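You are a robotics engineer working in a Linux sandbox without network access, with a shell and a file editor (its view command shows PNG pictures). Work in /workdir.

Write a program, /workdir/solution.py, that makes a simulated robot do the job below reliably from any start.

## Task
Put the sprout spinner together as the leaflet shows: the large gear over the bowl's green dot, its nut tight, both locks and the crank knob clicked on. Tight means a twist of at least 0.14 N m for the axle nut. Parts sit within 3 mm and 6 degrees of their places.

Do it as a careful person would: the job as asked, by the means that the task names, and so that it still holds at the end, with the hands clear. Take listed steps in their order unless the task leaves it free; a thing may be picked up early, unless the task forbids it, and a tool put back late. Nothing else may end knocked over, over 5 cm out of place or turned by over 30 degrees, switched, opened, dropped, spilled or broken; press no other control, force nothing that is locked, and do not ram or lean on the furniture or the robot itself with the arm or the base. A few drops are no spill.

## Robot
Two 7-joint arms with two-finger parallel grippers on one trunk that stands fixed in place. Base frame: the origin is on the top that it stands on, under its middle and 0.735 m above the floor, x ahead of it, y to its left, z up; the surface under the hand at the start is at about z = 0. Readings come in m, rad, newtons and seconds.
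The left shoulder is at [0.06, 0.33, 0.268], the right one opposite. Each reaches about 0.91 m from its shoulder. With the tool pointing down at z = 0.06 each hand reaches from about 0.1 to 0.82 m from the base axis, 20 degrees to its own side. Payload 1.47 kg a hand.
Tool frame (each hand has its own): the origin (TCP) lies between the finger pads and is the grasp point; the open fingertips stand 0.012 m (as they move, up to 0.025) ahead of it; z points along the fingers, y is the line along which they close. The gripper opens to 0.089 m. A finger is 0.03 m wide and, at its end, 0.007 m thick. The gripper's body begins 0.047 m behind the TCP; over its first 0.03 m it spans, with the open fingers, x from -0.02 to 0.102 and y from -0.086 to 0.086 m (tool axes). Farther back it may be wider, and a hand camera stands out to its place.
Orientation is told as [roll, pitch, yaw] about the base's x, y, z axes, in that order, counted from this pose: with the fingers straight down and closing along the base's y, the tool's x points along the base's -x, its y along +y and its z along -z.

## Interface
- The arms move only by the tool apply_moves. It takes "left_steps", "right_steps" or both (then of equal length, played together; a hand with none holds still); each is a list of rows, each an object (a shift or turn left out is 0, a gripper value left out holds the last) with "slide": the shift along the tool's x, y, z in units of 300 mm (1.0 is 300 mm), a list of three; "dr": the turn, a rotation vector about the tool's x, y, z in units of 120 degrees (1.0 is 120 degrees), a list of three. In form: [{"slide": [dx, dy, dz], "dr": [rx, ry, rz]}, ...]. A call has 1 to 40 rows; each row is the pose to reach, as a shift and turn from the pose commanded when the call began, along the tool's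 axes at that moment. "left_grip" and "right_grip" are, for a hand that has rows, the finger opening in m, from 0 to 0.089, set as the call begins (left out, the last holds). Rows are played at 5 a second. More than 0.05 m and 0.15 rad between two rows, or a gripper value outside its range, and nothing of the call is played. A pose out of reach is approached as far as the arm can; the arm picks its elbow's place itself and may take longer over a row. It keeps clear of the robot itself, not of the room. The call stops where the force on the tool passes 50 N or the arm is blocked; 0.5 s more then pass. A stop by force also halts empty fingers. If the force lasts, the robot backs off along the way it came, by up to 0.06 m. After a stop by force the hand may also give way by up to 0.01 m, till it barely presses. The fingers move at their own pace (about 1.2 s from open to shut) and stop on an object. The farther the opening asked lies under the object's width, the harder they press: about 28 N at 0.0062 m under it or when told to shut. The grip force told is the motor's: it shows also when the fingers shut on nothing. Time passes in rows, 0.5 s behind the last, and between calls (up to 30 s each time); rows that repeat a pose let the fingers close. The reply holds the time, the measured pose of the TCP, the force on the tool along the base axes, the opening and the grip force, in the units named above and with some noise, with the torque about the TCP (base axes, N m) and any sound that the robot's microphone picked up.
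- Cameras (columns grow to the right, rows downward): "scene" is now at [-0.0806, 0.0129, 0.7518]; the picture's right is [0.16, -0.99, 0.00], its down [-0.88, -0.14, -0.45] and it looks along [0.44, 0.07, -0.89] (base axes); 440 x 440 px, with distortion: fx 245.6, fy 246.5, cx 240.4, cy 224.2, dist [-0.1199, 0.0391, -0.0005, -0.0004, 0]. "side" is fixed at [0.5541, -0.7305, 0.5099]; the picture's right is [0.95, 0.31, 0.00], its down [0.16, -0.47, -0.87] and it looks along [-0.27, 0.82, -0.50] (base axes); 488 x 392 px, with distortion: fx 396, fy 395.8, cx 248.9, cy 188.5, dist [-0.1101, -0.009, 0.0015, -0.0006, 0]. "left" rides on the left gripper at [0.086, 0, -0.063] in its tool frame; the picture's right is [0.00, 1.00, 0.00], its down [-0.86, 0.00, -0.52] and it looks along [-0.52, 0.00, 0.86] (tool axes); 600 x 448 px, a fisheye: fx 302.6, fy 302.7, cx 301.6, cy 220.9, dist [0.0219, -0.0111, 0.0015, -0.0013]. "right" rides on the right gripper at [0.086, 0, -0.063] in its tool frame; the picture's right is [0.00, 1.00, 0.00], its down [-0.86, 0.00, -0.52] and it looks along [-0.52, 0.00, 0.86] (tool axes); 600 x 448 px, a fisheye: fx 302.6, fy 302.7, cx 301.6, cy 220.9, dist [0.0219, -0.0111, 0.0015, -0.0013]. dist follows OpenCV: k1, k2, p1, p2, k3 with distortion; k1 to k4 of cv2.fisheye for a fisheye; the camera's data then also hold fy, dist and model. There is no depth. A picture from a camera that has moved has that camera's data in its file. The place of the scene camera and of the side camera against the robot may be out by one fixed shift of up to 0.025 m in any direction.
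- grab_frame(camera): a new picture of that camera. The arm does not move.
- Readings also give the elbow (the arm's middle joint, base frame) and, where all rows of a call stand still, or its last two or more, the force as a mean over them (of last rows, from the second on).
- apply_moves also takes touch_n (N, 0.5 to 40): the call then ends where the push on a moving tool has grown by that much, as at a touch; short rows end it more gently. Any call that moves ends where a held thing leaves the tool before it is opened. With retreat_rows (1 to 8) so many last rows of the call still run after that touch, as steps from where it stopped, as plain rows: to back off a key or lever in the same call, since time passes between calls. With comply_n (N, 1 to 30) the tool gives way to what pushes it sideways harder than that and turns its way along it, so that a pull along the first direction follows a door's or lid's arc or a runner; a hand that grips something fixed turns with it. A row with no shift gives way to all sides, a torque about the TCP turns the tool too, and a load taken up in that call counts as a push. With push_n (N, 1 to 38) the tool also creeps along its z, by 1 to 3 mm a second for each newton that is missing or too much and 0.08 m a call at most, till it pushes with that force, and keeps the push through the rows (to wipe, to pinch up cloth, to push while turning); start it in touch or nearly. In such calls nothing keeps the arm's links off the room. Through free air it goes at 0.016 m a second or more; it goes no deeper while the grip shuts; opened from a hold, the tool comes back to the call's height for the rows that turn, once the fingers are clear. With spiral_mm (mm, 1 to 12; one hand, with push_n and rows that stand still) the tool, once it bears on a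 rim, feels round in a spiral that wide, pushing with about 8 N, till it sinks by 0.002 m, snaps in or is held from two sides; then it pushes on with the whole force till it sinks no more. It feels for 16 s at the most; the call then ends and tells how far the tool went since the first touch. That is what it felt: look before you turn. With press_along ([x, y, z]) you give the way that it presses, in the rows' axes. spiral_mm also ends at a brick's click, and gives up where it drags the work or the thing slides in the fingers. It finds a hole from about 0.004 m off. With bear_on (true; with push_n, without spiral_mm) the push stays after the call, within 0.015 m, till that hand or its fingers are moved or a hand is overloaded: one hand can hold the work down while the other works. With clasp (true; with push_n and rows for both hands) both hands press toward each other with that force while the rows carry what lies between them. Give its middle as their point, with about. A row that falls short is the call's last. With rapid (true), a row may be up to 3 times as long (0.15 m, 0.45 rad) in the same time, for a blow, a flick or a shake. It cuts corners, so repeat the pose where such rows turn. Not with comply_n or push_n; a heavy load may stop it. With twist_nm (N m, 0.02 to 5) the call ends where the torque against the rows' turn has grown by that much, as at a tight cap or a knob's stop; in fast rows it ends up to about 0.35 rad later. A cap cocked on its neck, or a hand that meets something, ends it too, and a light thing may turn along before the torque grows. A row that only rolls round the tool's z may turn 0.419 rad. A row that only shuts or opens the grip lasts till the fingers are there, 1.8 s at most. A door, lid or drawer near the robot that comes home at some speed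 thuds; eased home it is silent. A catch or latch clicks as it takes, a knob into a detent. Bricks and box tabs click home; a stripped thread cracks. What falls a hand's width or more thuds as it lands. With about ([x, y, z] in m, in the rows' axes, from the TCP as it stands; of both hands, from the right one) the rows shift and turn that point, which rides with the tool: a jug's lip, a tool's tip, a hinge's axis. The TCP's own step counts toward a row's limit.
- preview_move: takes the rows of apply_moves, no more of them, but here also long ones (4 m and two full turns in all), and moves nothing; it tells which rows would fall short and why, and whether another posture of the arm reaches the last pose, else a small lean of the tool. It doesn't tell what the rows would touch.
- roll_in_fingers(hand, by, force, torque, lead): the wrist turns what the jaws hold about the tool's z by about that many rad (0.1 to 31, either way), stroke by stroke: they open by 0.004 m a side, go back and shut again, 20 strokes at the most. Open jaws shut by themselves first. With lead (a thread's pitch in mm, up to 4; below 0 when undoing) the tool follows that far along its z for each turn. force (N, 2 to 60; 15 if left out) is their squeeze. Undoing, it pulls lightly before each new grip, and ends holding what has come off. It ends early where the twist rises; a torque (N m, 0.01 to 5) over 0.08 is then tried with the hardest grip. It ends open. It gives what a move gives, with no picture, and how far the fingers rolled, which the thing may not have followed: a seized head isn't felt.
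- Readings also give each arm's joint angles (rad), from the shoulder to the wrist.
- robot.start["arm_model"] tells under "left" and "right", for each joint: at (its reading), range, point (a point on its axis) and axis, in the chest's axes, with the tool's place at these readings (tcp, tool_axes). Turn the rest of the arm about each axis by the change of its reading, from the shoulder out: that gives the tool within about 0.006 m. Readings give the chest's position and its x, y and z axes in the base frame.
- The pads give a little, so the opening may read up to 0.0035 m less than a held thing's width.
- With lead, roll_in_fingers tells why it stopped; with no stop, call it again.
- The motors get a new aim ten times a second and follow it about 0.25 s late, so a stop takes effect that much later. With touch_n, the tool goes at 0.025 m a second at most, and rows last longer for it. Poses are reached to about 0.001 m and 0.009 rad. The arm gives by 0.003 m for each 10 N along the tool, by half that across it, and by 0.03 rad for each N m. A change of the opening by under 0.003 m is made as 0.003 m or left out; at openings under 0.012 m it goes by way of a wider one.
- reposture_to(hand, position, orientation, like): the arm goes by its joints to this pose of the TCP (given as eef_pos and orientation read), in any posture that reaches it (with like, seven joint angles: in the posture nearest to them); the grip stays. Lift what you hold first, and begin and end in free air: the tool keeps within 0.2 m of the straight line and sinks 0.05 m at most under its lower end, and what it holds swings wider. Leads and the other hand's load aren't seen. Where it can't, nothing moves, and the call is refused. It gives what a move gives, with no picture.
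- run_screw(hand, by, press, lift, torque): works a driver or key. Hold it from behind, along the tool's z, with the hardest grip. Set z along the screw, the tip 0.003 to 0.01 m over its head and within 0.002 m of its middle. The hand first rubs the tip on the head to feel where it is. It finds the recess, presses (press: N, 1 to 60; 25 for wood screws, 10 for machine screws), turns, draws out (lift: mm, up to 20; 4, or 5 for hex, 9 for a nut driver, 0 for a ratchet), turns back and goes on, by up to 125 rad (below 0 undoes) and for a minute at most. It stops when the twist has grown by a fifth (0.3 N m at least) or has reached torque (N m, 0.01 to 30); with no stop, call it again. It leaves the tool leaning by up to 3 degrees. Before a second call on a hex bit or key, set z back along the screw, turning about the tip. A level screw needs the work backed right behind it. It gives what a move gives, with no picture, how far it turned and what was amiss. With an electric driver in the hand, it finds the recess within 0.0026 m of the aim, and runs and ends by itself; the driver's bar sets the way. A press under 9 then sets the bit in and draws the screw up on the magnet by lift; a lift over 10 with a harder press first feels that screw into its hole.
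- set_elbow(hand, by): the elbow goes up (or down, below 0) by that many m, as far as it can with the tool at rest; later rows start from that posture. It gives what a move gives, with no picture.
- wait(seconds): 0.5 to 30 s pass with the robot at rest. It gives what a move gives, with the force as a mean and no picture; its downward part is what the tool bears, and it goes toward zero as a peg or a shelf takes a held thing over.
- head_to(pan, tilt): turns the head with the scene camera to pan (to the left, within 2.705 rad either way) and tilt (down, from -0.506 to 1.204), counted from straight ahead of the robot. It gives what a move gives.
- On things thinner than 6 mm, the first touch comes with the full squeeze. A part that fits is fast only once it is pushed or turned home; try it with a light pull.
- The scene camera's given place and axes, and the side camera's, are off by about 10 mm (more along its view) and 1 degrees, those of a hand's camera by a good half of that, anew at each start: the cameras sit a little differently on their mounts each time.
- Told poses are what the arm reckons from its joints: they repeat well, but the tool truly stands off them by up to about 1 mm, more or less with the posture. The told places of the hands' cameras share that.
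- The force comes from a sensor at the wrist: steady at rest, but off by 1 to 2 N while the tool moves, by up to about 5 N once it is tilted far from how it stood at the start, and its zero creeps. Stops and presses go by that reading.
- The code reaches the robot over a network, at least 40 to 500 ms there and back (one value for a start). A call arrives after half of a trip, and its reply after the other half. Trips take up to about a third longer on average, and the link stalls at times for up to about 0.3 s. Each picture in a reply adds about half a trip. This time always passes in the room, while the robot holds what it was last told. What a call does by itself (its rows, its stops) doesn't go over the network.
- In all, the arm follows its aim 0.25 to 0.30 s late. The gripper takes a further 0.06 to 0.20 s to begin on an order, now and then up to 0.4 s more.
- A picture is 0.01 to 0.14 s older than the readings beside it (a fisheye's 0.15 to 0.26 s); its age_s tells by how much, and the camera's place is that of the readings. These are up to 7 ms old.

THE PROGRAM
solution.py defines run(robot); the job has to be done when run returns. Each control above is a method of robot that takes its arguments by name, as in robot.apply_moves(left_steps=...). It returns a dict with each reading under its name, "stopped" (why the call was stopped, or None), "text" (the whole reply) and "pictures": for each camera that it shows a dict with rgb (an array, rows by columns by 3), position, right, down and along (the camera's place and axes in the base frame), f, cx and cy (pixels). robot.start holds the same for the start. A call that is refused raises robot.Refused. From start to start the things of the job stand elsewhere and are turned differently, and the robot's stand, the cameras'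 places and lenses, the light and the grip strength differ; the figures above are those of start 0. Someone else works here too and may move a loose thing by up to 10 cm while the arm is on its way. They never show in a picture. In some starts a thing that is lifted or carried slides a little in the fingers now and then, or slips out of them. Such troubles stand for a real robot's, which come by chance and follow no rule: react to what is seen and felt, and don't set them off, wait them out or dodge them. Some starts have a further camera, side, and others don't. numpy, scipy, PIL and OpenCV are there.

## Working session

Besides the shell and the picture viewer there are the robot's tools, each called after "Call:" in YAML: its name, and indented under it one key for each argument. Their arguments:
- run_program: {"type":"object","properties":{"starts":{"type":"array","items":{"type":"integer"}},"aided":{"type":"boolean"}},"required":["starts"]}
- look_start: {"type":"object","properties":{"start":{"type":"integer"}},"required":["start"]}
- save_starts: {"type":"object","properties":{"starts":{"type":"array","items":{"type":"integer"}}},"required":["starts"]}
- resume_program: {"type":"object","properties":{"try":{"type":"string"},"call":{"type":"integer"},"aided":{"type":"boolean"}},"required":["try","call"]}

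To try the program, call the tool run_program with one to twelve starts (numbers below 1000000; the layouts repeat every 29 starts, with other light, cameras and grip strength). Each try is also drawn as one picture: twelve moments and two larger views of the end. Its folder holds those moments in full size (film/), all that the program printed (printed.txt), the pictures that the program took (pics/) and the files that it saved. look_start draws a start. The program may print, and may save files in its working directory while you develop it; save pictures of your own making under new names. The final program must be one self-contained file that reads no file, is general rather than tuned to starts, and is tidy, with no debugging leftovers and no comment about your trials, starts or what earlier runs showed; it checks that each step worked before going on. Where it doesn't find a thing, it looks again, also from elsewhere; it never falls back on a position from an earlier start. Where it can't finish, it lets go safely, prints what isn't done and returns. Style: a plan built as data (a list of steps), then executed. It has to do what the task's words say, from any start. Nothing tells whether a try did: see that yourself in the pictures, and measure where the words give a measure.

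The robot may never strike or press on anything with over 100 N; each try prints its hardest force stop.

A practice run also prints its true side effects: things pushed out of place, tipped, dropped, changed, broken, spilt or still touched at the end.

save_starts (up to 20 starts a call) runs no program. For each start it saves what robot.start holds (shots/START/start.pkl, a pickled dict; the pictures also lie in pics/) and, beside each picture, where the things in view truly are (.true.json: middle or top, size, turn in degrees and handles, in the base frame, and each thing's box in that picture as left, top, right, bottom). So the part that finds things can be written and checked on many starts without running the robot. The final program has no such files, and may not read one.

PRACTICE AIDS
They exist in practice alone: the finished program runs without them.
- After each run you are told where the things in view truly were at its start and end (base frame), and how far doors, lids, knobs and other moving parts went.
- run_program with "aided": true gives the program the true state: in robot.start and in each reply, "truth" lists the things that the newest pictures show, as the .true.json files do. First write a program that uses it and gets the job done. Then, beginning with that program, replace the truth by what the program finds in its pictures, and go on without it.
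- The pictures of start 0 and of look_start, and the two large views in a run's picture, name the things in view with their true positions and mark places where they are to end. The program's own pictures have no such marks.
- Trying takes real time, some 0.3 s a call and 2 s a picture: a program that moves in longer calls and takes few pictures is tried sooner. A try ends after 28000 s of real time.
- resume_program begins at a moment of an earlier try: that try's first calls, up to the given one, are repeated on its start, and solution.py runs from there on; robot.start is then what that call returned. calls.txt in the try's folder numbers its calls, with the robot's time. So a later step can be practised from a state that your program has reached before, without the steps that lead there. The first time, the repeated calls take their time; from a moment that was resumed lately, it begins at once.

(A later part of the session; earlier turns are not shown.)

```bash
cd /workdir; cat dev/src/70_motion.py
```

```text
# ---------------------------------------------------------------- moving the arms

ROW_STEP, ROW_SWING = 0.04, 0.11
GOOD_CLEARANCE, LEAST_CLEARANCE = 0.025, 0.01
SEARCH_LINES = (0.33, 0.2, 0.42)


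def apart(a, b):
    """The least distance between two sets of balls."""
    between = length(a[..., :, None, :3] - b[..., None, :, :3]) - a[..., :, None, 3] - b[..., None, :, 3]
    return between.min((-1, -2))


def tightness(clearance, least, good):
    """A cost from 0 at a good clearance to 1 at the least that will do, and infinite below that."""
    return np.where(clearance < least, np.inf, ramp(clearance, good, least))


def screened(options, *tests):
    """The sum of the costs that the tests give, each test seeing only the options that are still possible."""
    cost = np.zeros(len(options))
    for test in tests:
        possible = np.isfinite(cost)
        if possible.any():
            cost[possible] += test(options[possible])
    return cost


def joint_path(stops):
    return np.concatenate([np.linspace(a, b, math.ceil(abs(b - a).max() / 0.04), endpoint=False)
                           for a, b in zip(stops, stops[1:])] + [stops[-1:]])


class Link:
    """The robot's controls, its latest readings, and how many parts it has heard click on and not pop off again."""

    def __init__(self, robot):
        self.robot, self.reading, self.clicks = robot, robot.start, 0

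    def call(self, control, **arguments):
        try:
            reply = getattr(self.robot, control)(**arguments)
        except self.robot.Refused as refusal:
            raise Blocked(f'{control} was refused: {refusal}') from refusal
        if control != 'grab_frame':
            self.reading = reply
        sounds = ' '.join(re.findall(r'heard:(.*)', reply['text']))
        self.clicks = max(self.clicks + bool(re.search('snap|click', sounds)) - ('pop' in sounds), 0)
        return reply


class Arm:
    """One arm with its gripper and camera.

    `load` is the thing it holds, `hold` that thing's pose in the tool, and `grip` the tool pose on it that was planned.
    """

    def __init__(self, name, link):
        start = link.reading
        self.name, self.link = name, link
        self.chain = Chain(start['arm_model'][name], start['chest position'], start['chest axes'])
        self.base = self.chain.shoulder * [1, 1, 0]
        self.camera = Camera()
        self.lens = inverse(self.tool) @ told_frame(start['pictures'][name])
        self.load = self.hold = self.grip = None
        self.force_at_rest = 0.0

    def read(self, what):
        return np.array(self.link.reading[f'{self.name}_{what}'])

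    @property
    def q(self):
        return self.read('joint angles')

    @property
    def gap(self):
        return float(np.clip(self.read('finger_gap'), 0, WIDEST))

    @property
    def tool(self):
        turned = Rotation.from_euler('xyz', self.read('orientation')).as_matrix()
        return pose(turned @ FINGERS_DOWN, self.read('eef_pos') + self.camera.offset)

    def hand(self):
        """Balls that fill the hand and what it holds, in the tool frame."""
        held = [moved_balls(self.hold, self.load.kind.skin[::3])] if self.load else []
        return np.concatenate([hand_balls(self.gap)] + held)

    def bulk(self, q):
        """A few balls that fill the whole arm and what it holds."""
        held = [[*carry(self.hold, self.load.kind.middle), self.load.kind.extent]] if self.load else []
        return np.concatenate([*self.chain.balls(q), moved_balls(self.chain.forward(q), np.array([*HAND_BULK, *held]))], -2)

    def command(self, control, **arguments):
        reply = self.link.call(control, **arguments)
        if self.load:
            thing, thing.pose = self.load, self.tool @ self.hold
            if self.gap < thing.kind.band.width * MM - 5 * MM:
                self.load, thing.pose, thing.fallen = None, shift(-thing.bottom * Z) @ thing.pose, True
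                raise Trouble(f'the {thing.kind.name} slipped out of the fingers')
        return reply

    def play(self, poses, grip=None, **options):
        """Takes the tool through the poses, a row for each."""
        if grip is not None:
            options[f'{self.name}_grip'] = float(grip)
        ways = [untwist(inverse(self.tool) @ T).round(6) for T in poses]
        rows = [{'slide': (way[:3] / 0.3).tolist(), 'dr': (way[3:] / (120 * DEG)).tolist()} for way in ways]
        return self.command('apply_moves', **{f'{self.name}_steps': rows}, **options)

    def go(self, target, step=ROW_STEP, swing=ROW_SWING, rest=1, **options):
        """Moves the tool in a straight line. The elbow drifts meanwhile, so this is for short ways."""
        return self.play(line(self.tool, target, step, swing) + [target] * rest, **options)

    def settle(self, target):
        """Takes up what the tool is still off a pose, and notes the force reading in free air."""
        for _ in range(2):
            if self.miss(target) > 0.6 * MM:
                self.go(target)
        self.force_at_rest = self.read('contact_force')[2]

    def feel_to(self, target, step, force):
        """Moves straight to a pose in rows of a given length, and tells whether a touch ended the move."""
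        poses = line(self.tool, target, step, 0.02) + [target]
        return any(self.play(poses[i:i + 40], touch_n=force)['stopped'] for i in range(0, len(poses), 40))

    def press(self, force, poses=None, lean=np.zeros(3), **options):
        """Pushes downward with a force, on the spot or while going through some poses."""
        return self.play(poses or [self.tool] * 6, push_n=float(np.clip(force + self.force_at_rest, 1, 38)),
                         press_along=(unit(lean - Z) @ self.tool[:3, :3]).tolist(), **options)

    def swing_to(self, q, target):
        """Moves the joints evenly to a posture, in legs along which the tool stays near the straight line."""
        tcp = place_of(self.chain.forward(np.linspace(self.q, q, 9)))
        if length(tcp - np.linspace(tcp[0], tcp[-1], 9)).max() > 0.12 or min(tcp[[0, -1], 2]) - tcp[:, 2].min() > 0.03:
            halfway = (self.q + q) / 2
            self.swing_to(halfway, self.chain.forward(halfway))
            return self.swing_to(q, target)
        reply = self.command('reposture_to', hand=self.name, position=(place_of(target) - self.camera.offset).tolist(),
                             orientation=euler_angles(target[:3, :3] @ FINGERS_DOWN), like=q.tolist())
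        if reply['stopped'] or self.miss(target) > 8 * MM:
            raise Blocked(f'the {self.name} arm was stopped on its way: {reply["stopped"]}')

    def follow(self, stops, target=None):
        for q in stops[1:-1]:
            if min(abs(q - self.q).max(), abs(q - stops[-1]).max()) > 0.03:
                self.swing_to(q, self.chain.forward(q))
        self.swing_to(stops[-1], self.chain.forward(stops[-1]) if target is None else target)

    def miss(self, target):
        """How far the tool stands off a pose, a turn counting by what it does 0.05 m away."""
        way = untwist(inverse(self.tool) @ target)
        return length(way[:3]) + 0.05 * length(way[3:])

    def set_fingers(self, gap):
        return self.play([self.tool], grip=gap)

    def facing(self, target, distance, azimuth, pitch):
        """The tool poses that put the target in the middle of the hand camera's picture."""
        R = turn(Z, azimuth) @ turn(Y, pitch) @ FINGERS_DOWN
        return pose(R, target - R @ carry(self.lens, distance * Z)).reshape(-1, 4, 4)

    def raised(self, q, height):
        tool = self.chain.forward(q)
        above = q if tool[2, 3] >= height else self.chain.posture(shift(Z * (height - tool[2, 3])) @ tool)
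        return above if above is not None and abs(above - q).max() < 1.5 else None

    def resting(self, azimuth, radius, height, like):
        """A posture with the fingers down and the last joint as in `like`."""
        q = self.chain.posture(pose(turn(Z, math.pi) @ FINGERS_DOWN, self.base + radius * X + height * Z))
        return np.r_[q[0] + azimuth * self.chain.axis[0, 2], q[1:6], like[6]]

    def routes(self, goal):
        """Lists of postures that lead to the goal, the plainest first."""
        start, middle = self.q, (self.q + goal) / 2
        ends = [angle_about(Z, X, place_of(self.chain.forward(q)) - self.base) for q in (start, goal)]
        detours = [[]] + [[self.resting(np.mean(ends), *via, middle)] for via in ((0.42, 0.3), (0.32, 0.36))]
        detours += [[self.resting(azimuth, *via, q) for azimuth, q in zip(ends, (start, goal))]
                    for via in ((0.42, 0.3), (0.55, 0.33), (0.3, 0.3))]
        for detour in detours:
            for leave, arrive in ((0, 0), (0.18, 0), (0, 0.18), (0.18, 0.18), (0.25, 0.25), (0.33, 0.33)):
                stops = [start, self.raised(start, leave), *detour, self.raised(goal, arrive), goal]
                if all(q is not None for q in stops):
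                    yield stops


class Workspace:
    """Both arms and all that they must keep clear of."""

    def __init__(self, robot):
        self.link = Link(robot)
        self.arms = [Arm(name, self.link) for name in ('left', 'right')]
        self.fixtures = [Thing(POLE, pose())] + [Thing(FLANGE, shift(arm.base)) for arm in self.arms]
        self.columns = np.concatenate([arm.chain.column for arm in self.arms])
        self.boards, self.parts, self.room = [], [], None
        self.mounted, self.overview, self.setbacks, self.empty_places = [], [], [], []
        self.start_balls, self.dice = self.robot_balls(), np.random.default_rng(0)
        self.search_lines, self.failures = itertools.cycle(SEARCH_LINES), 0

    def tightness(self, clearance, least, good):
        """As the function of that name, but making do with less room the more often the present step has failed."""
        return tightness(clearance, least * max(0.8 ** self.failures, 0.4), good)

    @property
    def loose(self):
        return [thing for thing in self.parts if thing not in self.mounted]

    @property
    def clicks_wanted(self):
        return sum(thing.kind in CLICKING for thing in self.mounted)

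    def mounted_part(self, kind):
        return next(thing for thing in self.mounted if thing.kind is kind)

    def on_spinner(self, thing):
        return bool(self.mounted) and thing.middle[2] > 0.03 and length((thing.middle - self.mounted[0].middle)[:2]) < 0.115

    def other(self, arm):
        return self.arms[arm is self.arms[0]]

    def robot_balls(self):
        return np.concatenate([self.columns, POLE_BALLS] + [group for arm in self.arms for group in (
            [[*arm.base, 0.06]], *arm.chain.balls(arm.q), moved_balls(arm.tool, hand_balls(arm.gap)))])

    def clearance(self, balls, ignore=(), far=FAR):
        """How far sets of balls stay from the table and all that stands on it, up to `far`."""
        points, radii = balls[..., :3].reshape(-1, 3), balls[..., 3].ravel()
        distance, reach = np.minimum(points[:, 2], self.room.distance(points)), radii.max() + far
        low, high = points.min(0) - reach, points.max(0) + reach
        for thing in self.fixtures + self.boards + self.parts:
            lowest, highest = thing.box
            if thing not in ignore and (lowest < high).all() and (highest > low).all():
                near = np.flatnonzero(points[:, 2] - radii < highest[2] + far)
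                near = near[length(points[near] - np.clip(points[near], lowest, highest)) < radii[near] + far]
                distance[near] = np.minimum(distance[near], thing.kind.distance(carry(inverse(thing.pose), points[near])))
        return np.minimum((distance - radii).reshape(balls.shape[:-1]).min(-1), far)

    def arm_clearance(self, arm, q, gap):
        """How far an arm stays from the room, from both columns and from itself."""
        inner, outer = arm.chain.balls(q)
        hand = moved_balls(arm.chain.forward(q), hand_balls(gap)[::2])
        other = self.other(arm).chain
        shoulder = np.r_[other.column, [[*other.shoulder, 0.08]]]
        return np.min([self.clearance(outer, [arm.load]), apart(outer, shoulder), apart(hand, shoulder),
                       apart(hand, arm.chain.column), apart(hand, inner)], 0)

    def posture_clearance(self, arm, q):
        hand = moved_balls(arm.chain.forward(q), arm.hand())
        return np.minimum(self.clearance(hand, [arm.load]), self.arm_clearance(arm, q, arm.gap))

    def route_clearance(self, arm, stops, avoid=None):
        """The least clearance along a route, leaving aside the stretches that just lead out of a tight end."""
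        path = joint_path(stops)
        clearance = self.posture_clearance(arm, path)
        if avoid is not None:
            clearance = np.minimum(clearance, apart(arm.bulk(path), avoid))
        tcp = place_of(arm.chain.forward(path))
        eased = np.min([clearance[end] - 2 * MM + 0.15 * length(tcp - tcp[end]) for end in (0, -1)], 0)
        return clearance[clearance < eased].min(initial=FAR)

    def free_routes(self, arm, goal, avoid=None):
        """The plain routes with good clearance, then those with just enough, and then roundabout ones."""
        tight = []
        for stops in arm.routes(goal):
            clearance = self.route_clearance(arm, stops, avoid)
            if clearance > GOOD_CLEARANCE:
                yield stops
            elif clearance > LEAST_CLEARANCE:
                tight.append((-clearance, len(tight), stops))
        yield from (stops for _, _, stops in sorted(tight))
        detours = [[arm.q, *vias, goal] for vias in itertools.product(*(self.ways_out(arm, q, avoid) for q in (arm.q, goal)))]
        for stops in sorted(detours, key=lambda stops: abs(np.diff(stops, axis=0)).max(1).sum())[:80]:
            if self.route_clearance(arm, stops, avoid) > LEAST_CLEARANCE:
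                yield stops

    def ways_out(self, arm, end, avoid):
        """Some roomy postures, picked at random, to which there is a free way from a given one."""
        spread = np.linspace(0.15, 1.2, 300)[:, None] * [1, 1, 0, 1, 1, 1, 0.5]
        q = end + spread * self.dice.normal(size=spread.shape)
        q = q[np.isfinite(arm.chain.strain(q))]
        q = q[self.posture_clearance(arm, q) > 0.045]
        return [via for via in q[::1 + len(q) // 40] if self.route_clearance(arm, [end, via], avoid) > LEAST_CLEARANCE]

    def make_way(self, idle, swept):
        """Parks the idle arm where the working one, sweeping through these balls, will not come."""
        if apart(idle.bulk(idle.q), swept) > 0.04:
            return True
        working, side = self.other(idle), np.sign(idle.base[1])
        spots = np.array([idle.resting(side * azimuth * DEG, radius, height, idle.q) for azimuth in range(-30, 110, 15)
                          for radius, height in ((0.3, 0.36), (0.42, 0.36), (0.3, 0.55))])
        room = apart(idle.bulk(spots), swept)
        merit = np.minimum(room, 0.2) - 0.04 * abs(spots - idle.q).max(1)
        good = np.flatnonzero((room > 5 * MM) & (self.posture_clearance(idle, spots) > GOOD_CLEARANCE))
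        for q in spots[good[np.argsort(-merit[good])][:4]]:
            for stops in self.free_routes(idle, q, working.bulk(working.q)):
                idle.follow(stops)
                return True
        return False

    def travel(self, arm, target, then=()):
        """Takes an arm to a tool pose, with room to go on to the poses `then`. A pose that it fails at is remembered."""
        self.setbacks.append((arm, target))
        goal, *onward = arm.chain.postures(np.array([target, *then]))
        if not np.isfinite([goal, *onward]).all():
            raise Blocked(f'the {arm.name} arm does not reach there')
        for stops in itertools.islice(self.free_routes(arm, goal), 4):
            swept = arm.bulk(np.array([*joint_path(stops)[::3], goal, *onward])).reshape(-1, 4)
            if self.make_way(self.other(arm), swept):
                arm.follow(stops, target)
                self.setbacks.pop()
                return
        raise Blocked(f'the {arm.name} arm has no free way')

    def misgivings(self, arm, tools):
        """A cost for tool poses that resemble those at which the arm has failed."""
        cost = np.zeros(len(tools))
        for _, failed in filter(lambda setback: setback[0] is arm, self.setbacks):
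            cost += 3 * np.exp(-(length(place_of(tools - failed)) / 0.1) ** 2 - ((tools - failed)[:, :3, :3] ** 2).sum((1, 2)))
        return cost

    def effort(self, arm, tools):
        """A cost for bringing the arm to each of these tool poses; infinite where it cannot be there."""
        def posture_cost(q):
            return 0.25 * abs(q - arm.q).max(1) + 2 * self.tightness(self.posture_clearance(arm, q), LEAST_CLEARANCE, 0.04)

        return screened(arm.chain.postures(tools), arm.chain.strain, posture_cost)

    def reach_best(self, options, then=lambda tool: []):
        """Takes an arm to the cheapest that it can get to of some tool poses, given as (arm, poses, costs)."""
        choices = [(arm, tools, costs + self.effort(arm, tools)) for arm, tools, costs in options]
        for _ in range(4):
            ranked = [(arm, tools, costs + self.misgivings(arm, tools)) for arm, tools, costs in choices]
            arm, tools, costs = min(ranked, key=lambda choice: choice[2].min())
            if np.isfinite(costs.min()):
                with contextlib.suppress(Blocked):
                    self.travel(arm, tools[costs.argmin()], then(tools[costs.argmin()]))
                    return arm
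        raise Blocked('no arm gets to where it is needed')

    def snap(self, arm):
        picture = self.link.call('grab_frame', camera=arm.name)['pictures'][arm.name]
        return View(picture, arm.camera, self.robot_balls())
```

```bash
cd /workdir; python dev/U.py 024_5 | cut -c1-1500; echo; python dev/U.py 024_6 6 11 | cut -c1-1800
```

```text
bask 5 69s L(-0.9 0.3 -0.8) L a8 u-1 d4.5 t7 H.20/.54(0.1 0.0 -1.3) S.63/.39(-1.4 0.0 -0.7) SPIRAL on -1.9[1.4 0.5] I.48(-1.2 -0.4 -1.0)
disc 5 74s L(-1.4 -0.5 -0.0) L a-30 u-0 d11.5 t30 H.49/.55(-2.2 0.0 -0.5) S.62/.40(-1.9 0.1 -0.3) on -0.5[0.6 -0.3] I.84(-0.7 -0.4 -0.5)
lid 5 91s L(-0.6 0.4 0.5) R a0 u-0 d11.0 t0 H.30/.69(1.2 -0.9 1.1) S.70/.16(-1.0 -0.3 -0.6) SPIRAL on 0.5[-3.4 -7.4] FIND_SPIN
lock1 5 71s L(-1.1 0.1 -0.0) R a-30 u11 d2.5 t30 H.57/.61(-1.0 -0.1 -0.3) S.50/.26(-1.1 -0.4 0.3) on -0.8[-0.0 0.1] snap@13
lock2 5 57s L(0.1 0.1 -0.0) R a-0 u0 d6.0 t0 H.35/.47(-0.2 1.2 -1.4) S.61/.87(-0.9 -0.8 -0.6) SPIRAL on -1.8[0.9 1.4] snap@17
sgear 5 68s L(0.7 0.6 -0.5) L a15 u5 d4.5 t15 H.29/.54(0.6 -0.2 0.1) S.61/.74(-1.0 -0.7 -0.1) on 0.6[0.3 -0.6] I.58(-1.0 -0.9 -0.9)
lgear 5 514s L(-1.3 0.2 -0.9) R a37 u-13 d1.0 t29 ~ reposture_to was refused: it found no way there;  ~ reposture_to was refused: it found no way there;  ~ reposture_to was refused: it found no way there;  ~ reposture_to was refused: it found no way there;  !!no arm gets to where it is needed ~ the large gear slipped out of the fingers !!the large gear slipped out of the fingers RECOGNISE L(-1.5 -0.7 1.5) !!no grip on the large gear leads to its seat RECOGNISE L(-0.7 0.3 -1.0) !!no grip on the large gear leads to its seat PHOTOGRAP RECOGNISE L(-0.4 0.2 -0.9) !!no grip on the large gear leads to its seat L(-0.4 -0.1 1.5) !!no grip on the large gear leads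 to its seat L(-0.3 1.0 11.5) L a-15 u12 d1.5 t15 H.25/.35(0.9 0.8 11.6) S.74/.37(-0.8 -1.4 -0.9) SPIRAL NOT 7.3[1.4 1.5] H.24/.38(0.3 0.1 15.4) S.76/.37(-1.3 -1.9 -0.3) NOT 33.7[-0.4 -0.0] !!the large gear does not go onto its seat H.19/.77(3.9 -0.8 15.6) PHOTOGRAP L(-2.2 1.5 4.5) L a-15 u12 d1.5 t15 H.16/.37(-3.6 -4.7 11.1) S.77/.37(-1.4 -1.8 -0.3) SPIRAL NOT 8.2[-16.5 4.1] H.00/.28(-1.8 -3.2 10.7) S!.09/.23(15.8 3.5 -0.4) FIND_SPIN H.24/.12(-3.0 -2.9 14.3) S.63/.24(-1.8 -2.2 0.0) SPIRAL NOT 16.5[-6.3 -3.4] !!the large gear does not go onto its seat H.03/.67(-5.1 0.8 15.2) L(-1.5 0.3 0.7) !!no grip on the large gear leads to its seat !!the large gear is lost: it is not where it was seen !!large gear onto the axle; screw the nut tight; click the kno

lock1 6 159s L(-0.2 -0.4 -0.0) R a-30 u-11 d1.0 t61 ~ the right arm has no free way !!the right arm has no free way L(-0.4 -0.4 -0.0) L a105 u-5 d3.5 t15 RELAY90 H.62/.48(0.2 -0.6 -0.2) L(-0.9 -0.5 -0.0) R a90 u-11 d5.5 t0 H.72/.49(-1.0 0.4 -0.6) S.67/.50(-0.3 -0.4 0.3) on -0.9[-0.0 0.2] snap@17
knob 6 519s P-9.2/-9.0 L(-0.8 0.2 -0.5) R a135 u-10 d1.0 t36 RELAY90 !!the fingers did not shut on the knob as they should P-9.2/-9.0 L(-0.6 0.3 0.2) L a150 u-11 d6.0 t51 RELAY90 !!the fingers did not shut on the knob as they should P-8.7/-9.0 L(-6.2 -4.5 10.0) R a-105 u-9 d1.5 t50 RELAY90 !!the fingers did not shut on the knob as they should PHOTOGRAP P-9.2/-9.0 L(0.0 0.0 1.1) R a-135 u9 d3.0 t36 RELAY90 !!the fingers did not shut on the knob as they should P-9.2/-9.0 L(0.1 -0.1 1.6) R a105 u-7 d2.5 t25 RELAY90 thud@? ~ the knob slipped out of the fingers !!the knob slipped out of the fingers thud@? P-9.1/-9.0 !!the knob is lost: it is not where it was seen PHOTOGRAP P-9.1/-9.0 !!the knob is lost: it is not where it was seen PHOTOGRAP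 P-9.1/-9.0 ~ reposture_to was refused: it found no way there;  !!the knob is lost: it is not where it was seen PHOTOGRAP P-9.2/-9.0 !!the knob is lost: it is not where it was seen PHOTOGRAP P-9.1/-9.0 RECOGNISE RECOGNISE RECOGNISE !!the knob is lost: it is not where it was seen !!click the knob onto the crank pin; take the hands clear
```

```bash
cd /workdir; grep -n "refused" runs/024_*/log.txt | cut -c1-330 | head -40; cat dev/L.py | head -30; cat dev/src/20_kinematics.py
```

```text
runs/024_start13/log.txt:703:< travel TROUBLE reposture_to was refused: it found no way there; nothing moved
runs/024_start18/log.txt:564:< travel TROUBLE reposture_to was refused: it found no way there; nothing moved
runs/024_start18/log.txt:566:< travel TROUBLE reposture_to was refused: it found no way there; nothing moved
runs/024_start18/log.txt:568:< travel TROUBLE reposture_to was refused: it found no way there; nothing moved
runs/024_start18/log.txt:570:< travel TROUBLE reposture_to was refused: it found no way there; nothing moved
runs/024_start18/log.txt:579:< travel TROUBLE reposture_to was refused: it found no way there; nothing moved
runs/024_start18/log.txt:581:< travel TROUBLE reposture_to was refused: it found no way there; nothing moved
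runs/024_start18/log.txt:583:< travel TROUBLE reposture_to was refused: it found no way there; nothing moved
runs/024_start18/log.txt:585:< travel TROUBLE reposture_to was refused: it found no way there; nothing moved
runs/024_start23/log.txt:546:< travel TROUBLE reposture_to was refused: it found no way there; nothing moved
runs/024_start23/log.txt:548:< travel TROUBLE reposture_to was refused: it found no way there; nothing moved
runs/024_start23/log.txt:550:< travel TROUBLE reposture_to was refused: it found no way there; nothing moved
runs/024_start23/log.txt:552:< travel TROUBLE reposture_to was refused: it found no way there; nothing moved
runs/024_start5/log.txt:495:< travel TROUBLE reposture_to was refused: it found no way there; nothing moved
runs/024_start5/log.txt:497:< travel TROUBLE reposture_to was refused: it found no way there; nothing moved
runs/024_start5/log.txt:499:< travel TROUBLE reposture_to was refused: it found no way there; nothing moved
runs/024_start5/log.txt:501:< travel TROUBLE reposture_to was refused: it found no way there; nothing moved
runs/024_start6/log.txt:987:< travel TROUBLE reposture_to was refused: it found no way there; nothing moved
runs/024_start8/log.txt:460:< travel TROUBLE reposture_to was refused: it found no way there; nothing moved
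runs/024_start8/log.txt:462:< travel TROUBLE reposture_to was refused: it found no way there; nothing moved
runs/024_start8/log.txt:464:< travel TROUBLE reposture_to was refused: it found no way there; nothing moved
runs/024_start8/log.txt:466:< travel TROUBLE reposture_to was refused: it found no way there; nothing moved
"""L.py run from to [width]: compact log between two regex hits"""
import sys,re,glob
d=glob.glob('/workdir/runs/'+sys.argv[1].replace('_','_start'))[0]; L=open(d+'/log.txt').read().split('\n')
a=next(i for i,l in enumerate(L) if re.search(sys.argv[2],l)); b=next((i for i,l in enumerate(L) if i>a and re.search(sys.argv[3],l)),len(L)-1)
mode=sys.argv[4] if len(sys.argv)>4 else 'c'
for l in L[a:b+1]:
    if l.startswith('> ') and not l.startswith(('> slide','> let','> put','> pick','> find')): continue
    if l.startswith('  #'):
        if mode=='n' or ' snap ' in l and 'heard' not in l or ' repost ' in l and 'stop' not in l and mode!='a': continue
        l=re.sub(r' w=\d+| apply_|\'|left_|right_|, \'press_along\': \[.*?\]','',l); l=re.sub(r', press_along: \[.*?\]','',l)
        if mode!='a': l=re.sub(r' q\[.*?\]','',l)
        l=l.replace(', ',',').replace(': ',':')
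    else: l=re.sub(r' cpu \S+| ttilt 0| tyaw \S+','',l).replace(', ',',')
    print(l[:260])
# ---------------------------------------------------------------- the robot's shape and kinematics

FINGERS_DOWN = np.diag([-1.0, 1.0, -1.0])
WIDEST = 0.0888
PAD_HALF_WIDTH, PAD_LENGTH = 15 * MM, 32 * MM
JOINT_MARGINS = np.array([0.08, 0.08, 0.08, 0.04, 0.08, 0.08, 0.15])

# Balls that fill a finger: x, outward from the pad, back from the tip, radius (mm).
FINGER = [(x, out, 0.2, 0.2) for x in (-14.8, 14.8) for out in (0.8, 6.8)]
FINGER += [(x, 3.5, back, 3.5) for back in (3.5, 11) for x in (-11.5, -6, 0, 6, 11.5)]
FINGER += [(x, 6, back, 6) for back in (21, 29, 37) for x in (-9, 0, 9)]
FINGER += [(x, out, back, r) for out, back, r in ((9, 45, 9), (17, 55, 10), (26, 65, 11), (30, 75, 12)) for x in (-9, 9)]
# Balls that fill the gripper's body, its plug and its camera: x, y, z in the tool frame, radius (mm).
BODY = [(0, y, -76, 26) for y in (-30, 0, 30)] + [(0, y, z, 38) for y in (-22, 22) for z in (-110, -140)]
BODY += [(0, 0, -175, 46), (0, 0, -215, 48), (0, 0, -255, 50), (50, 0, -100, 18)]
BODY += [(-47, y, z, 15) for y in (-8, 8) for z in (-89, -108)]
BODY += [(x, y, z, 14) for x in (78, 94) for y in (-10, 10) for z in (-66, -88)]
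HAND_BULK = np.array([(0, 0, -20, 65), (30, 0, -85, 90), (0, 0, -170, 60), (0, 0, -240, 60)]) * MM


def fingertip(gap):
    """How far the tips stand ahead of the TCP: the fingers swing on links as they open."""
    return math.sqrt(0.055 ** 2 - (gap / 2 - 0.009) ** 2) - 0.0297


def finger_balls(gap):
    x, out, back, radius = np.array(FINGER).T * MM
    return np.concatenate([np.c_[x, side * (gap / 2 + out), fingertip(gap) - back, radius] for side in (-1, 1)])


def hand_balls(*gaps):
    return np.concatenate([np.array(BODY) * MM] + [finger_balls(gap) for gap in gaps])


def moved_balls(T, balls):
    centres = carry(T, balls[:, :3])
    return np.concatenate([centres, np.broadcast_to(balls[:, 3:], centres.shape[:-1] + (1,))], -1)


class Chain:
    """Kinematics of one arm. The inverse keeps the elbow upright over the line from shoulder to wrist."""

    def __init__(self, model, chest, axes):
        axes = np.array(axes)
        self.low, self.high = np.array(model['range']).T
        self.low[5] = 0  # The arm finds no way back from a wrist bent the other way.
        self.point = np.array(chest) + np.array(model['point']) @ axes
        self.axis = unit(np.array(model['axis']) @ axes)
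        self.tool = pose(Rotation.from_matrix((np.array(model['tool_axes']) @ axes).T).as_matrix(),
                         np.array(chest) + np.array(model['tcp']) @ axes)
        to_zero = np.array(self.links(-np.array(model['at'])))
        self.point = apply(to_zero[:, :3, :3], self.point) + place_of(to_zero)
        self.axis, self.tool = apply(to_zero[:, :3, :3], self.axis), to_zero[6] @ self.tool
        self.shoulder, _, upper, elbow, wrist, _, _ = self.point
        fore = wrist + dot(elbow - wrist, self.axis[4]) * self.axis[4]
        self.column = np.array([[*self.shoulder[:2], z, 0.058] for z in np.linspace(0.03, self.shoulder[2], 7)])
        out = self.axis[1] * np.sign(self.axis[1] @ self.shoulder)
        self.inner = [(1, self.shoulder + t * (upper - self.shoulder) - aside * out, 0.06)
                      for t, aside in ((0, 0), (0, 0.07), (0.3, 0.06), (0.45, 0), (0.7, 0))]
        self.outer = [(2, elbow + aside * out, 0.05) for aside in (-0.052, 0, 0.052)]
        self.outer += [(2, self.shoulder + 0.85 * (upper - self.shoulder) - 0.02 * out, 0.055)]
        self.outer += [(3, (elbow + fore) / 2 + 0.15 * (wrist - fore) + 0.065 * out, 0.04)]
        self.outer += [(3, fore + t * (wrist - fore) + aside * out, 0.055)
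                       for t, aside in ((0.3, 0.035), (0.35, 0), (0.6, 0), (0.8, 0))]
        self.outer += [(4, wrist + aside * out, 0.05) for aside in (-0.02, 0.04)]

    def links(self, q):
        """For postures q, each link's motion away from the zero posture."""
        motions = [about(self.point[j], spin(self.axis[j], q[..., j])) for j in range(7)]
        return list(itertools.accumulate(motions, np.matmul))

    def forward(self, q):
        return self.links(q)[6] @ self.tool

    def balls(self, q):
        """Balls that fill the upper arm, and balls that fill the arm from the elbow to the wrist."""
        links = self.links(q)
        return [np.concatenate([moved_balls(links[j], np.r_[p, r][None]) for j, p, r in group], -2)
                for group in (self.inner, self.outer)]

    def solve(self, tools, q7):
        """The postures that bring the wrist to its place for given last joints, and by how much each is askew."""
        a, (S, _, _, E, W, _, G) = self.axis, self.point
        hand = tools @ inverse(self.tool) @ about(G, spin(a[6], -q7))
        reach, pitch_axis, roll_axis = carry(hand, W) - S, hand[..., :3, :3] @ a[5], hand[..., :3, :3] @ a[6]
        with np.errstate(invalid='ignore'):
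            bend = np.arccos((dot(reach, reach) - dot(W - E, W - E) - dot(E - S, E - S)) / (2 * length(W - E) * length(E - S)))
        q4 = angle_about(a[3], W - E, E - S) % (2 * math.pi) + bend
        q1 = angle_about(a[0], E - S, reach)
        q2 = angle_about(a[1], turn(a[3], q4) @ (W - E) + E - S, apply(turn(a[0], -q1), reach))
        to_forearm = turn(a[3], -q4) @ turn(a[1], -q2) @ turn(a[0], -q1)
        pitch_axis, roll_axis = apply(to_forearm, pitch_axis), apply(to_forearm, roll_axis)
        q5 = angle_about(a[4], a[5], pitch_axis)
        q6 = angle_about(a[5], a[6], apply(turn(a[4], -q5), roll_axis))
        return np.stack(np.broadcast_arrays(q1, q2, 0, q4, q5, q6, q7), -1), pitch_axis @ a[4]

    def strain(self, q):
        """How awkward postures are: wrist twisted, arm stretched, joints near their ends. Infinite out of range."""
        room = np.minimum(q - self.low, self.high - q)
        strain = 0.3 * q[..., 4] ** 2 + 3 * ramp(q[..., 3], 1.0, 0.4) ** 2 + 2 * (ramp(room, 0.35, 0) ** 2).sum(-1)
        return np.where((room > JOINT_MARGINS).all(-1) & (abs(q[..., 4]) < 2), strain, np.inf)

    def postures(self, tools):
        """The easiest posture for each tool pose; NaN where there is none."""
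        q7 = np.linspace(self.low[6], self.high[6], 33)
        askew = self.solve(tools[:, None], q7)[1]
        which, at = np.nonzero(askew[:, :-1] * askew[:, 1:] < 0)
        before, after = askew[which, at], askew[which, at + 1]
        found, askew = self.solve(tools[which], q7[at] + (q7[1] - q7[0]) * before / (before - after))
        strain, best = np.where(abs(askew) < 0.01, self.strain(found), np.inf), np.full((len(tools), 7), np.nan)
        for i in np.argsort(-strain):
            if np.isfinite(strain[i]):
                best[which[i]] = found[i]
        return best

    def posture(self, tool):
        q = self.postures(tool[None])[0]
        return q if np.isfinite(q).all() else None
```

```bash
cd /workdir; sed -n 480,512p runs/024_start5/log.txt | cut -c1-300; echo ......; sed -n 556,590p runs/024_start18/log.txt | cut -c1-260; cat dev/rec.py | head -70
```

```text
< next_move cpu 1.1 right a37 u-13 d1.0 t29 SEAT
> pick_up large gear right
  #290 t=573.1 w=952 apply_ {'right_steps': 1, 'right_grip': 0.0864} p[180.2, -450.3, 91.3] F[0.9, -0.1, -0.6] M[0.05, 0.16, 0.01] gap 88.4 q[-0.75, -0.66, -0.01, 3.0, -0.03, 1.07, -0.05]
  #291 t=577.3 w=957 repost {'hand': 'right'} p[189.5, -434.3, 86.0] F[0.7, -0.3, -0.6] M[0.05, 0.17, -0.03] gap 88.4 q[-0.46, -0.42, 0.03, 2.88, -0.2, 1.15, 2.86]
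  #292 snap right pick_up
  #293 t=580.9 w=964 apply_ {'right_steps': 12, 'touch_n': 6} p[164.0, -433.1, 39.5] F[0.9, -0.2, -0.7] M[0.06, 0.2, -0.03] gap 88.4 q[-0.51, -0.33, 0.02, 3.0, -0.26, 0.94, 2.88]
  #294 t=583.1 w=966 apply_ {'right_steps': 7, 'touch_n': 6} p[158.5, -434.9, 29.5] F[0.5, -0.3, -0.2] M[0.05, 0.09, -0.03] gap 88.4 q[-0.53, -0.29, 0.01, 3.02, -0.29, 0.88, 2.89]
  #295 t=584.2 w=968 apply_ {'right_steps': 2} p[158.0, -433.2, 29.7] F[0.6, -0.2, -0.4] M[0.04, 0.14, -0.03] gap 88.4 q[-0.52, -0.3, 0.01, 3.02, -0.29, 0.88, 2.89]
  #296 t=585.4 w=969 apply_ {'right_steps': 2} p[158.7, -434.7, 29.6] F[0.6, 0.2, -0.5] M[0.0, 0.14, -0.01] gap 88.4 q[-0.53, -0.29, 0.01, 3.02, -0.29, 0.88, 2.89]
  #297 t=587.5 w=972 apply_ {'right_steps': 1, 'right_grip': 0.0} p[158.8, -434.7, 29.7] F[-0.3, 0.5, 3.4] M[0.05, 0.15, 0.03] gap 74.5 q[-0.53, -0.29, 0.01, 3.02, -0.29, 0.88, 2.88]
  #298 t=590.5 w=976 apply_ {'right_steps': 11, 'touch_n': 12} p[159.1, -434.1, 78.9] F[0.7, -0.4, -0.9] M[0.07, 0.15, -0.05] gap 74.5 q[-0.5, -0.52, 0.01, 2.98, -0.23, 1.14, 2.82]
< pick_up cpu 0.1 q 0.58 seen 1.00 large gear mid[161.3, -433.7, 60.7] tilt 8.5 yaw 152.8 ERR[-1.2, -0.7, 48.2] ttilt 9 tyaw 152.0
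> carry_to right
  #299 t=592.3 w=979 repost {'hand': 'right'} p[160.3, -434.3, 249.8] F[0.9, -0.4, -0.8] M[0.07, 0.17, -0.04] gap 74.5 q[-0.47, -0.8, 0.03, 2.62, -0.19, 1.78, 2.71]
  #300 REFUSED reposture_to {'hand': 'right'} it found no way there; nothing moved
< travel TROUBLE reposture_to was refused: it found no way there; nothing moved
  #301 REFUSED reposture_to {'hand': 'right'} it found no way there; nothing moved
< travel TROUBLE reposture_to was refused: it found no way there; nothing moved
  #302 REFUSED reposture_to {'hand': 'right'} it found no way there; nothing moved
< travel TROUBLE reposture_to was refused: it found no way there; nothing moved
  #303 REFUSED reposture_to {'hand': 'right'} it found no way there; nothing moved
< travel TROUBLE reposture_to was refused: it found no way there; nothing moved
< carry_to TROUBLE no arm gets to where it is needed
PRINT large gear onto the axle: no arm gets to where it is needed
> lift_clear right
  #304 t=594.9 w=990 apply_ {'right_steps': 3, 'touch_n': 12} p[159.9, -434.1, 259.6] F[1.2, -0.2, -0.9] M[0.05, 0.21, -0.04] gap 74.5 q[-0.48, -0.8, 0.03, 2.6, -0.19, 1.81, 2.7]
> put_down right
> carry_to right
  #305 t=596.7 w=994 repost {'hand': 'left'} p[359.8, 330.2, 550.5] F[0.0, -0.2, -0.3] M[0.03, 0.01, -0.01] gap 88.7 q[0.0, -0.31, 0.0, 1.38, -0.0, 2.07, 0.27]
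  #306 t=600.2 w=999 repost {'hand': 'right'} p[309.5, -293.3, 228.2] F[0.1, 1.6, -2.6] M[-0.12, 0.2, 0.04] gap 37.1 q[0.05, -0.51, -0.06, 2.49, 0.15, 1.46, 0.33] stopped (right hand): the held thing left the tool; the commanded pose is now the measured one
< travel TROUBLE the large gear slipped out of the fingers
< carry_to TROUBLE the large gear slipped out of the fingers
< put_down TROUBLE the large gear slipped out of the fingers
......
  #336 t=784.7 w=1487 repost {'hand': 'right'} p[271.3, -320.7, 124.3] F[-0.5, -0.1, 0.0] M[-0.02, -0.08, -0.03] gap 18.7 q[-0.68, -0.37, 0.01, 2.86, 0.69, 1.32, 1.41]
  #337 t=786.8 w=1490 repost {'hand': 'right'} p[272.7, -142.7, 188.0] F[-0.6, -0.8, -0.3] M[0.01, -0.02, -0.04] gap 18.7 q[-0.31, -0.19, -0.02, 3.03, 1.36, 1.63, 0.29]
  #338 snap right mount
< check_hold q 0.26 seen 0.38 far 0.23 change [0.0, 0.0, 0.0, 0.0, 0.0, -0.0] knob mid[275.0, -123.0, 177.5] tilt 0.3 yaw 83.6 ERR[-0.0, 0.0, -0.5] ttilt 0 tyaw -96.0
> check_spinner
< check_spinner cpu 0.0 False q 0.63 seen 0.08 lid mid[312.0, -93.1, 99.0] tilt 0.0 yaw -84.6 ERR[-1.0, 0.9, -1.0] ttilt 0 tyaw -84.0
> find_spinner
  #339 REFUSED reposture_to {'hand': 'right'} it found no way there; nothing moved
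< travel TROUBLE reposture_to was refused: it found no way there; nothing moved
  #340 REFUSED reposture_to {'hand': 'right'} it found no way there; nothing moved
< travel TROUBLE reposture_to was refused: it found no way there; nothing moved
  #341 REFUSED reposture_to {'hand': 'right'} it found no way there; nothing moved
< travel TROUBLE reposture_to was refused: it found no way there; nothing moved
  #342 REFUSED reposture_to {'hand': 'right'} it found no way there; nothing moved
< travel TROUBLE reposture_to was refused: it found no way there; nothing moved
< find_spinner TROUBLE no arm gets to where it is needed
PRINT click the knob onto the crank pin: no arm gets to where it is needed
> lift_clear right
  #343 t=789.5 w=1500 apply_ {'right_steps': 4, 'touch_n': 12} p[272.6, -142.6, 197.4] F[-0.6, -0.5, 0.0] M[-0.03, -0.03, -0.06] gap 18.7 q[-0.31, -0.25, -0.02, 3.04, 1.36, 1.64, 0.34]
> put_down right
> carry_to right
  #344 t=791.3 w=1503 repost {'hand': 'left'} p[479.7, 331.3, 359.2] F[0.8, 0.1, -0.5] M[-0.02, 0.13, 0.0] gap 88.9 q[0.0, -0.19, -0.01, 1.87, 0.0, 1.47, 0.63]
  #345 REFUSED reposture_to {'hand': 'right'} it found no way there; nothing moved
< travel TROUBLE reposture_to was refused: it found no way there; nothing moved
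  #346 REFUSED reposture_to {'hand': 'right'} it found no way there; nothing moved
< travel TROUBLE reposture_to was refused: it found no way there; nothing moved
  #347 REFUSED reposture_to {'hand': 'right'} it found no way there; nothing moved
< travel TROUBLE reposture_to was refused: it found no way there; nothing moved
  #348 REFUSED reposture_to {'hand': 'right'} it found no way there; nothing moved
< travel TROUBLE reposture_to was refused: it found no way there; nothing moved
< carry_to TROUBLE no arm gets to where it is needed
< put_down TROUBLE no arm gets to where it is needed
PRINT click the knob onto the crank pin: no arm gets to where it is needed
> lift_clear right
  #349 t=793.5 w=1508 apply_ {'right_steps': 4, 'touch_n': 12} p[272.8, -142.3, 207.2] F[-0.7, -0.6, 0.0] M[-0.04, -0.02, -0.07] gap 18.7 q[-0.31, -0.31, -0.03, 3.05, 1.36, 1.65, 0.39]
import pickle as _pickle, time as _time, os as _os, builtins as _builtins
_log = open('log.txt', 'w', buffering=1)
def log(*a): _builtins.print(*a, file=_log)


class Recorder:
    """Practice only: logs every call and keeps every picture with the readings beside it."""
    def __init__(self, robot):
        self.robot, self.Refused, self.start, self.n = robot, robot.Refused, robot.start, 0
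        self.last, self.tag, self.shots, self.t0 = robot.start, '', 0, _time.time()
        self.calls = open('calls.pkl', 'wb')
    def __getattr__(self, name):
        def call(**k):
            short = {a: (len(v) if a.endswith('steps') else np.round(v, 4).tolist() if not isinstance(v, (str, bool)) else v) for a, v in k.items() if a not in ('position', 'orientation', 'like')}
            self.n += 1
            try: r = getattr(self.robot, name)(**k)
            except self.Refused as e:
                log(f'  #{self.n} REFUSED', name, short, e); _pickle.dump((self.n, name, k, str(e)), self.calls); self.calls.flush(); raise
            _pickle.dump((self.n, name, k, {a: v for a, v in r.items() if a != 'pictures'}), self.calls); self.calls.flush()
            if name == 'grab_frame':
                if r.get('truth'): self.on_truth(r['truth'])
                self.shots += 1
                _pickle.dump({'pic': r['pictures'][k['camera']], 'cam': k['camera'], 'truth': r.get('truth'), 'tag': self.tag, 'state': self.state(),
                              'read': {a: v for a, v in self.last.items() if a not in ('pictures', 'arm_model')}}, open(f'v{self.n:04d}.pkl', 'wb'))
                log(f'  #{self.n} snap {k["camera"]} {self.tag}')
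            elif name == 'preview_move':
                if 'every row' not in r['text']: log(f'  #{self.n} preview', short, r['text'][:400].replace('\n', ' | '))
            else:
                self.last = r; h = k.get('hand') or ('left' if 'left_steps' in k else 'right')
                known = ('time', 'chest', 'head pan', 'left_', 'right_', 'stops so far', 'left joints allow', 'right joints allow')
                extra = [l for l in r['text'].split('\n') if not l.startswith(known)]
                f = lambda a, s=1, d=1: np.round(np.array(r[h + '_' + a]) * s, d).tolist()
                log(f'  #{self.n} t={r["time"]:.1f} w={_time.time() - self.t0:.0f} {name[:6]} {short} p{f("eef_pos", 1000)} F{f("contact_force")} M{f("moment", 1, 2)} gap {f("finger_gap", 1000)} q{f("joint angles", 1, 2)}', *extra)
            return r
        return call
```

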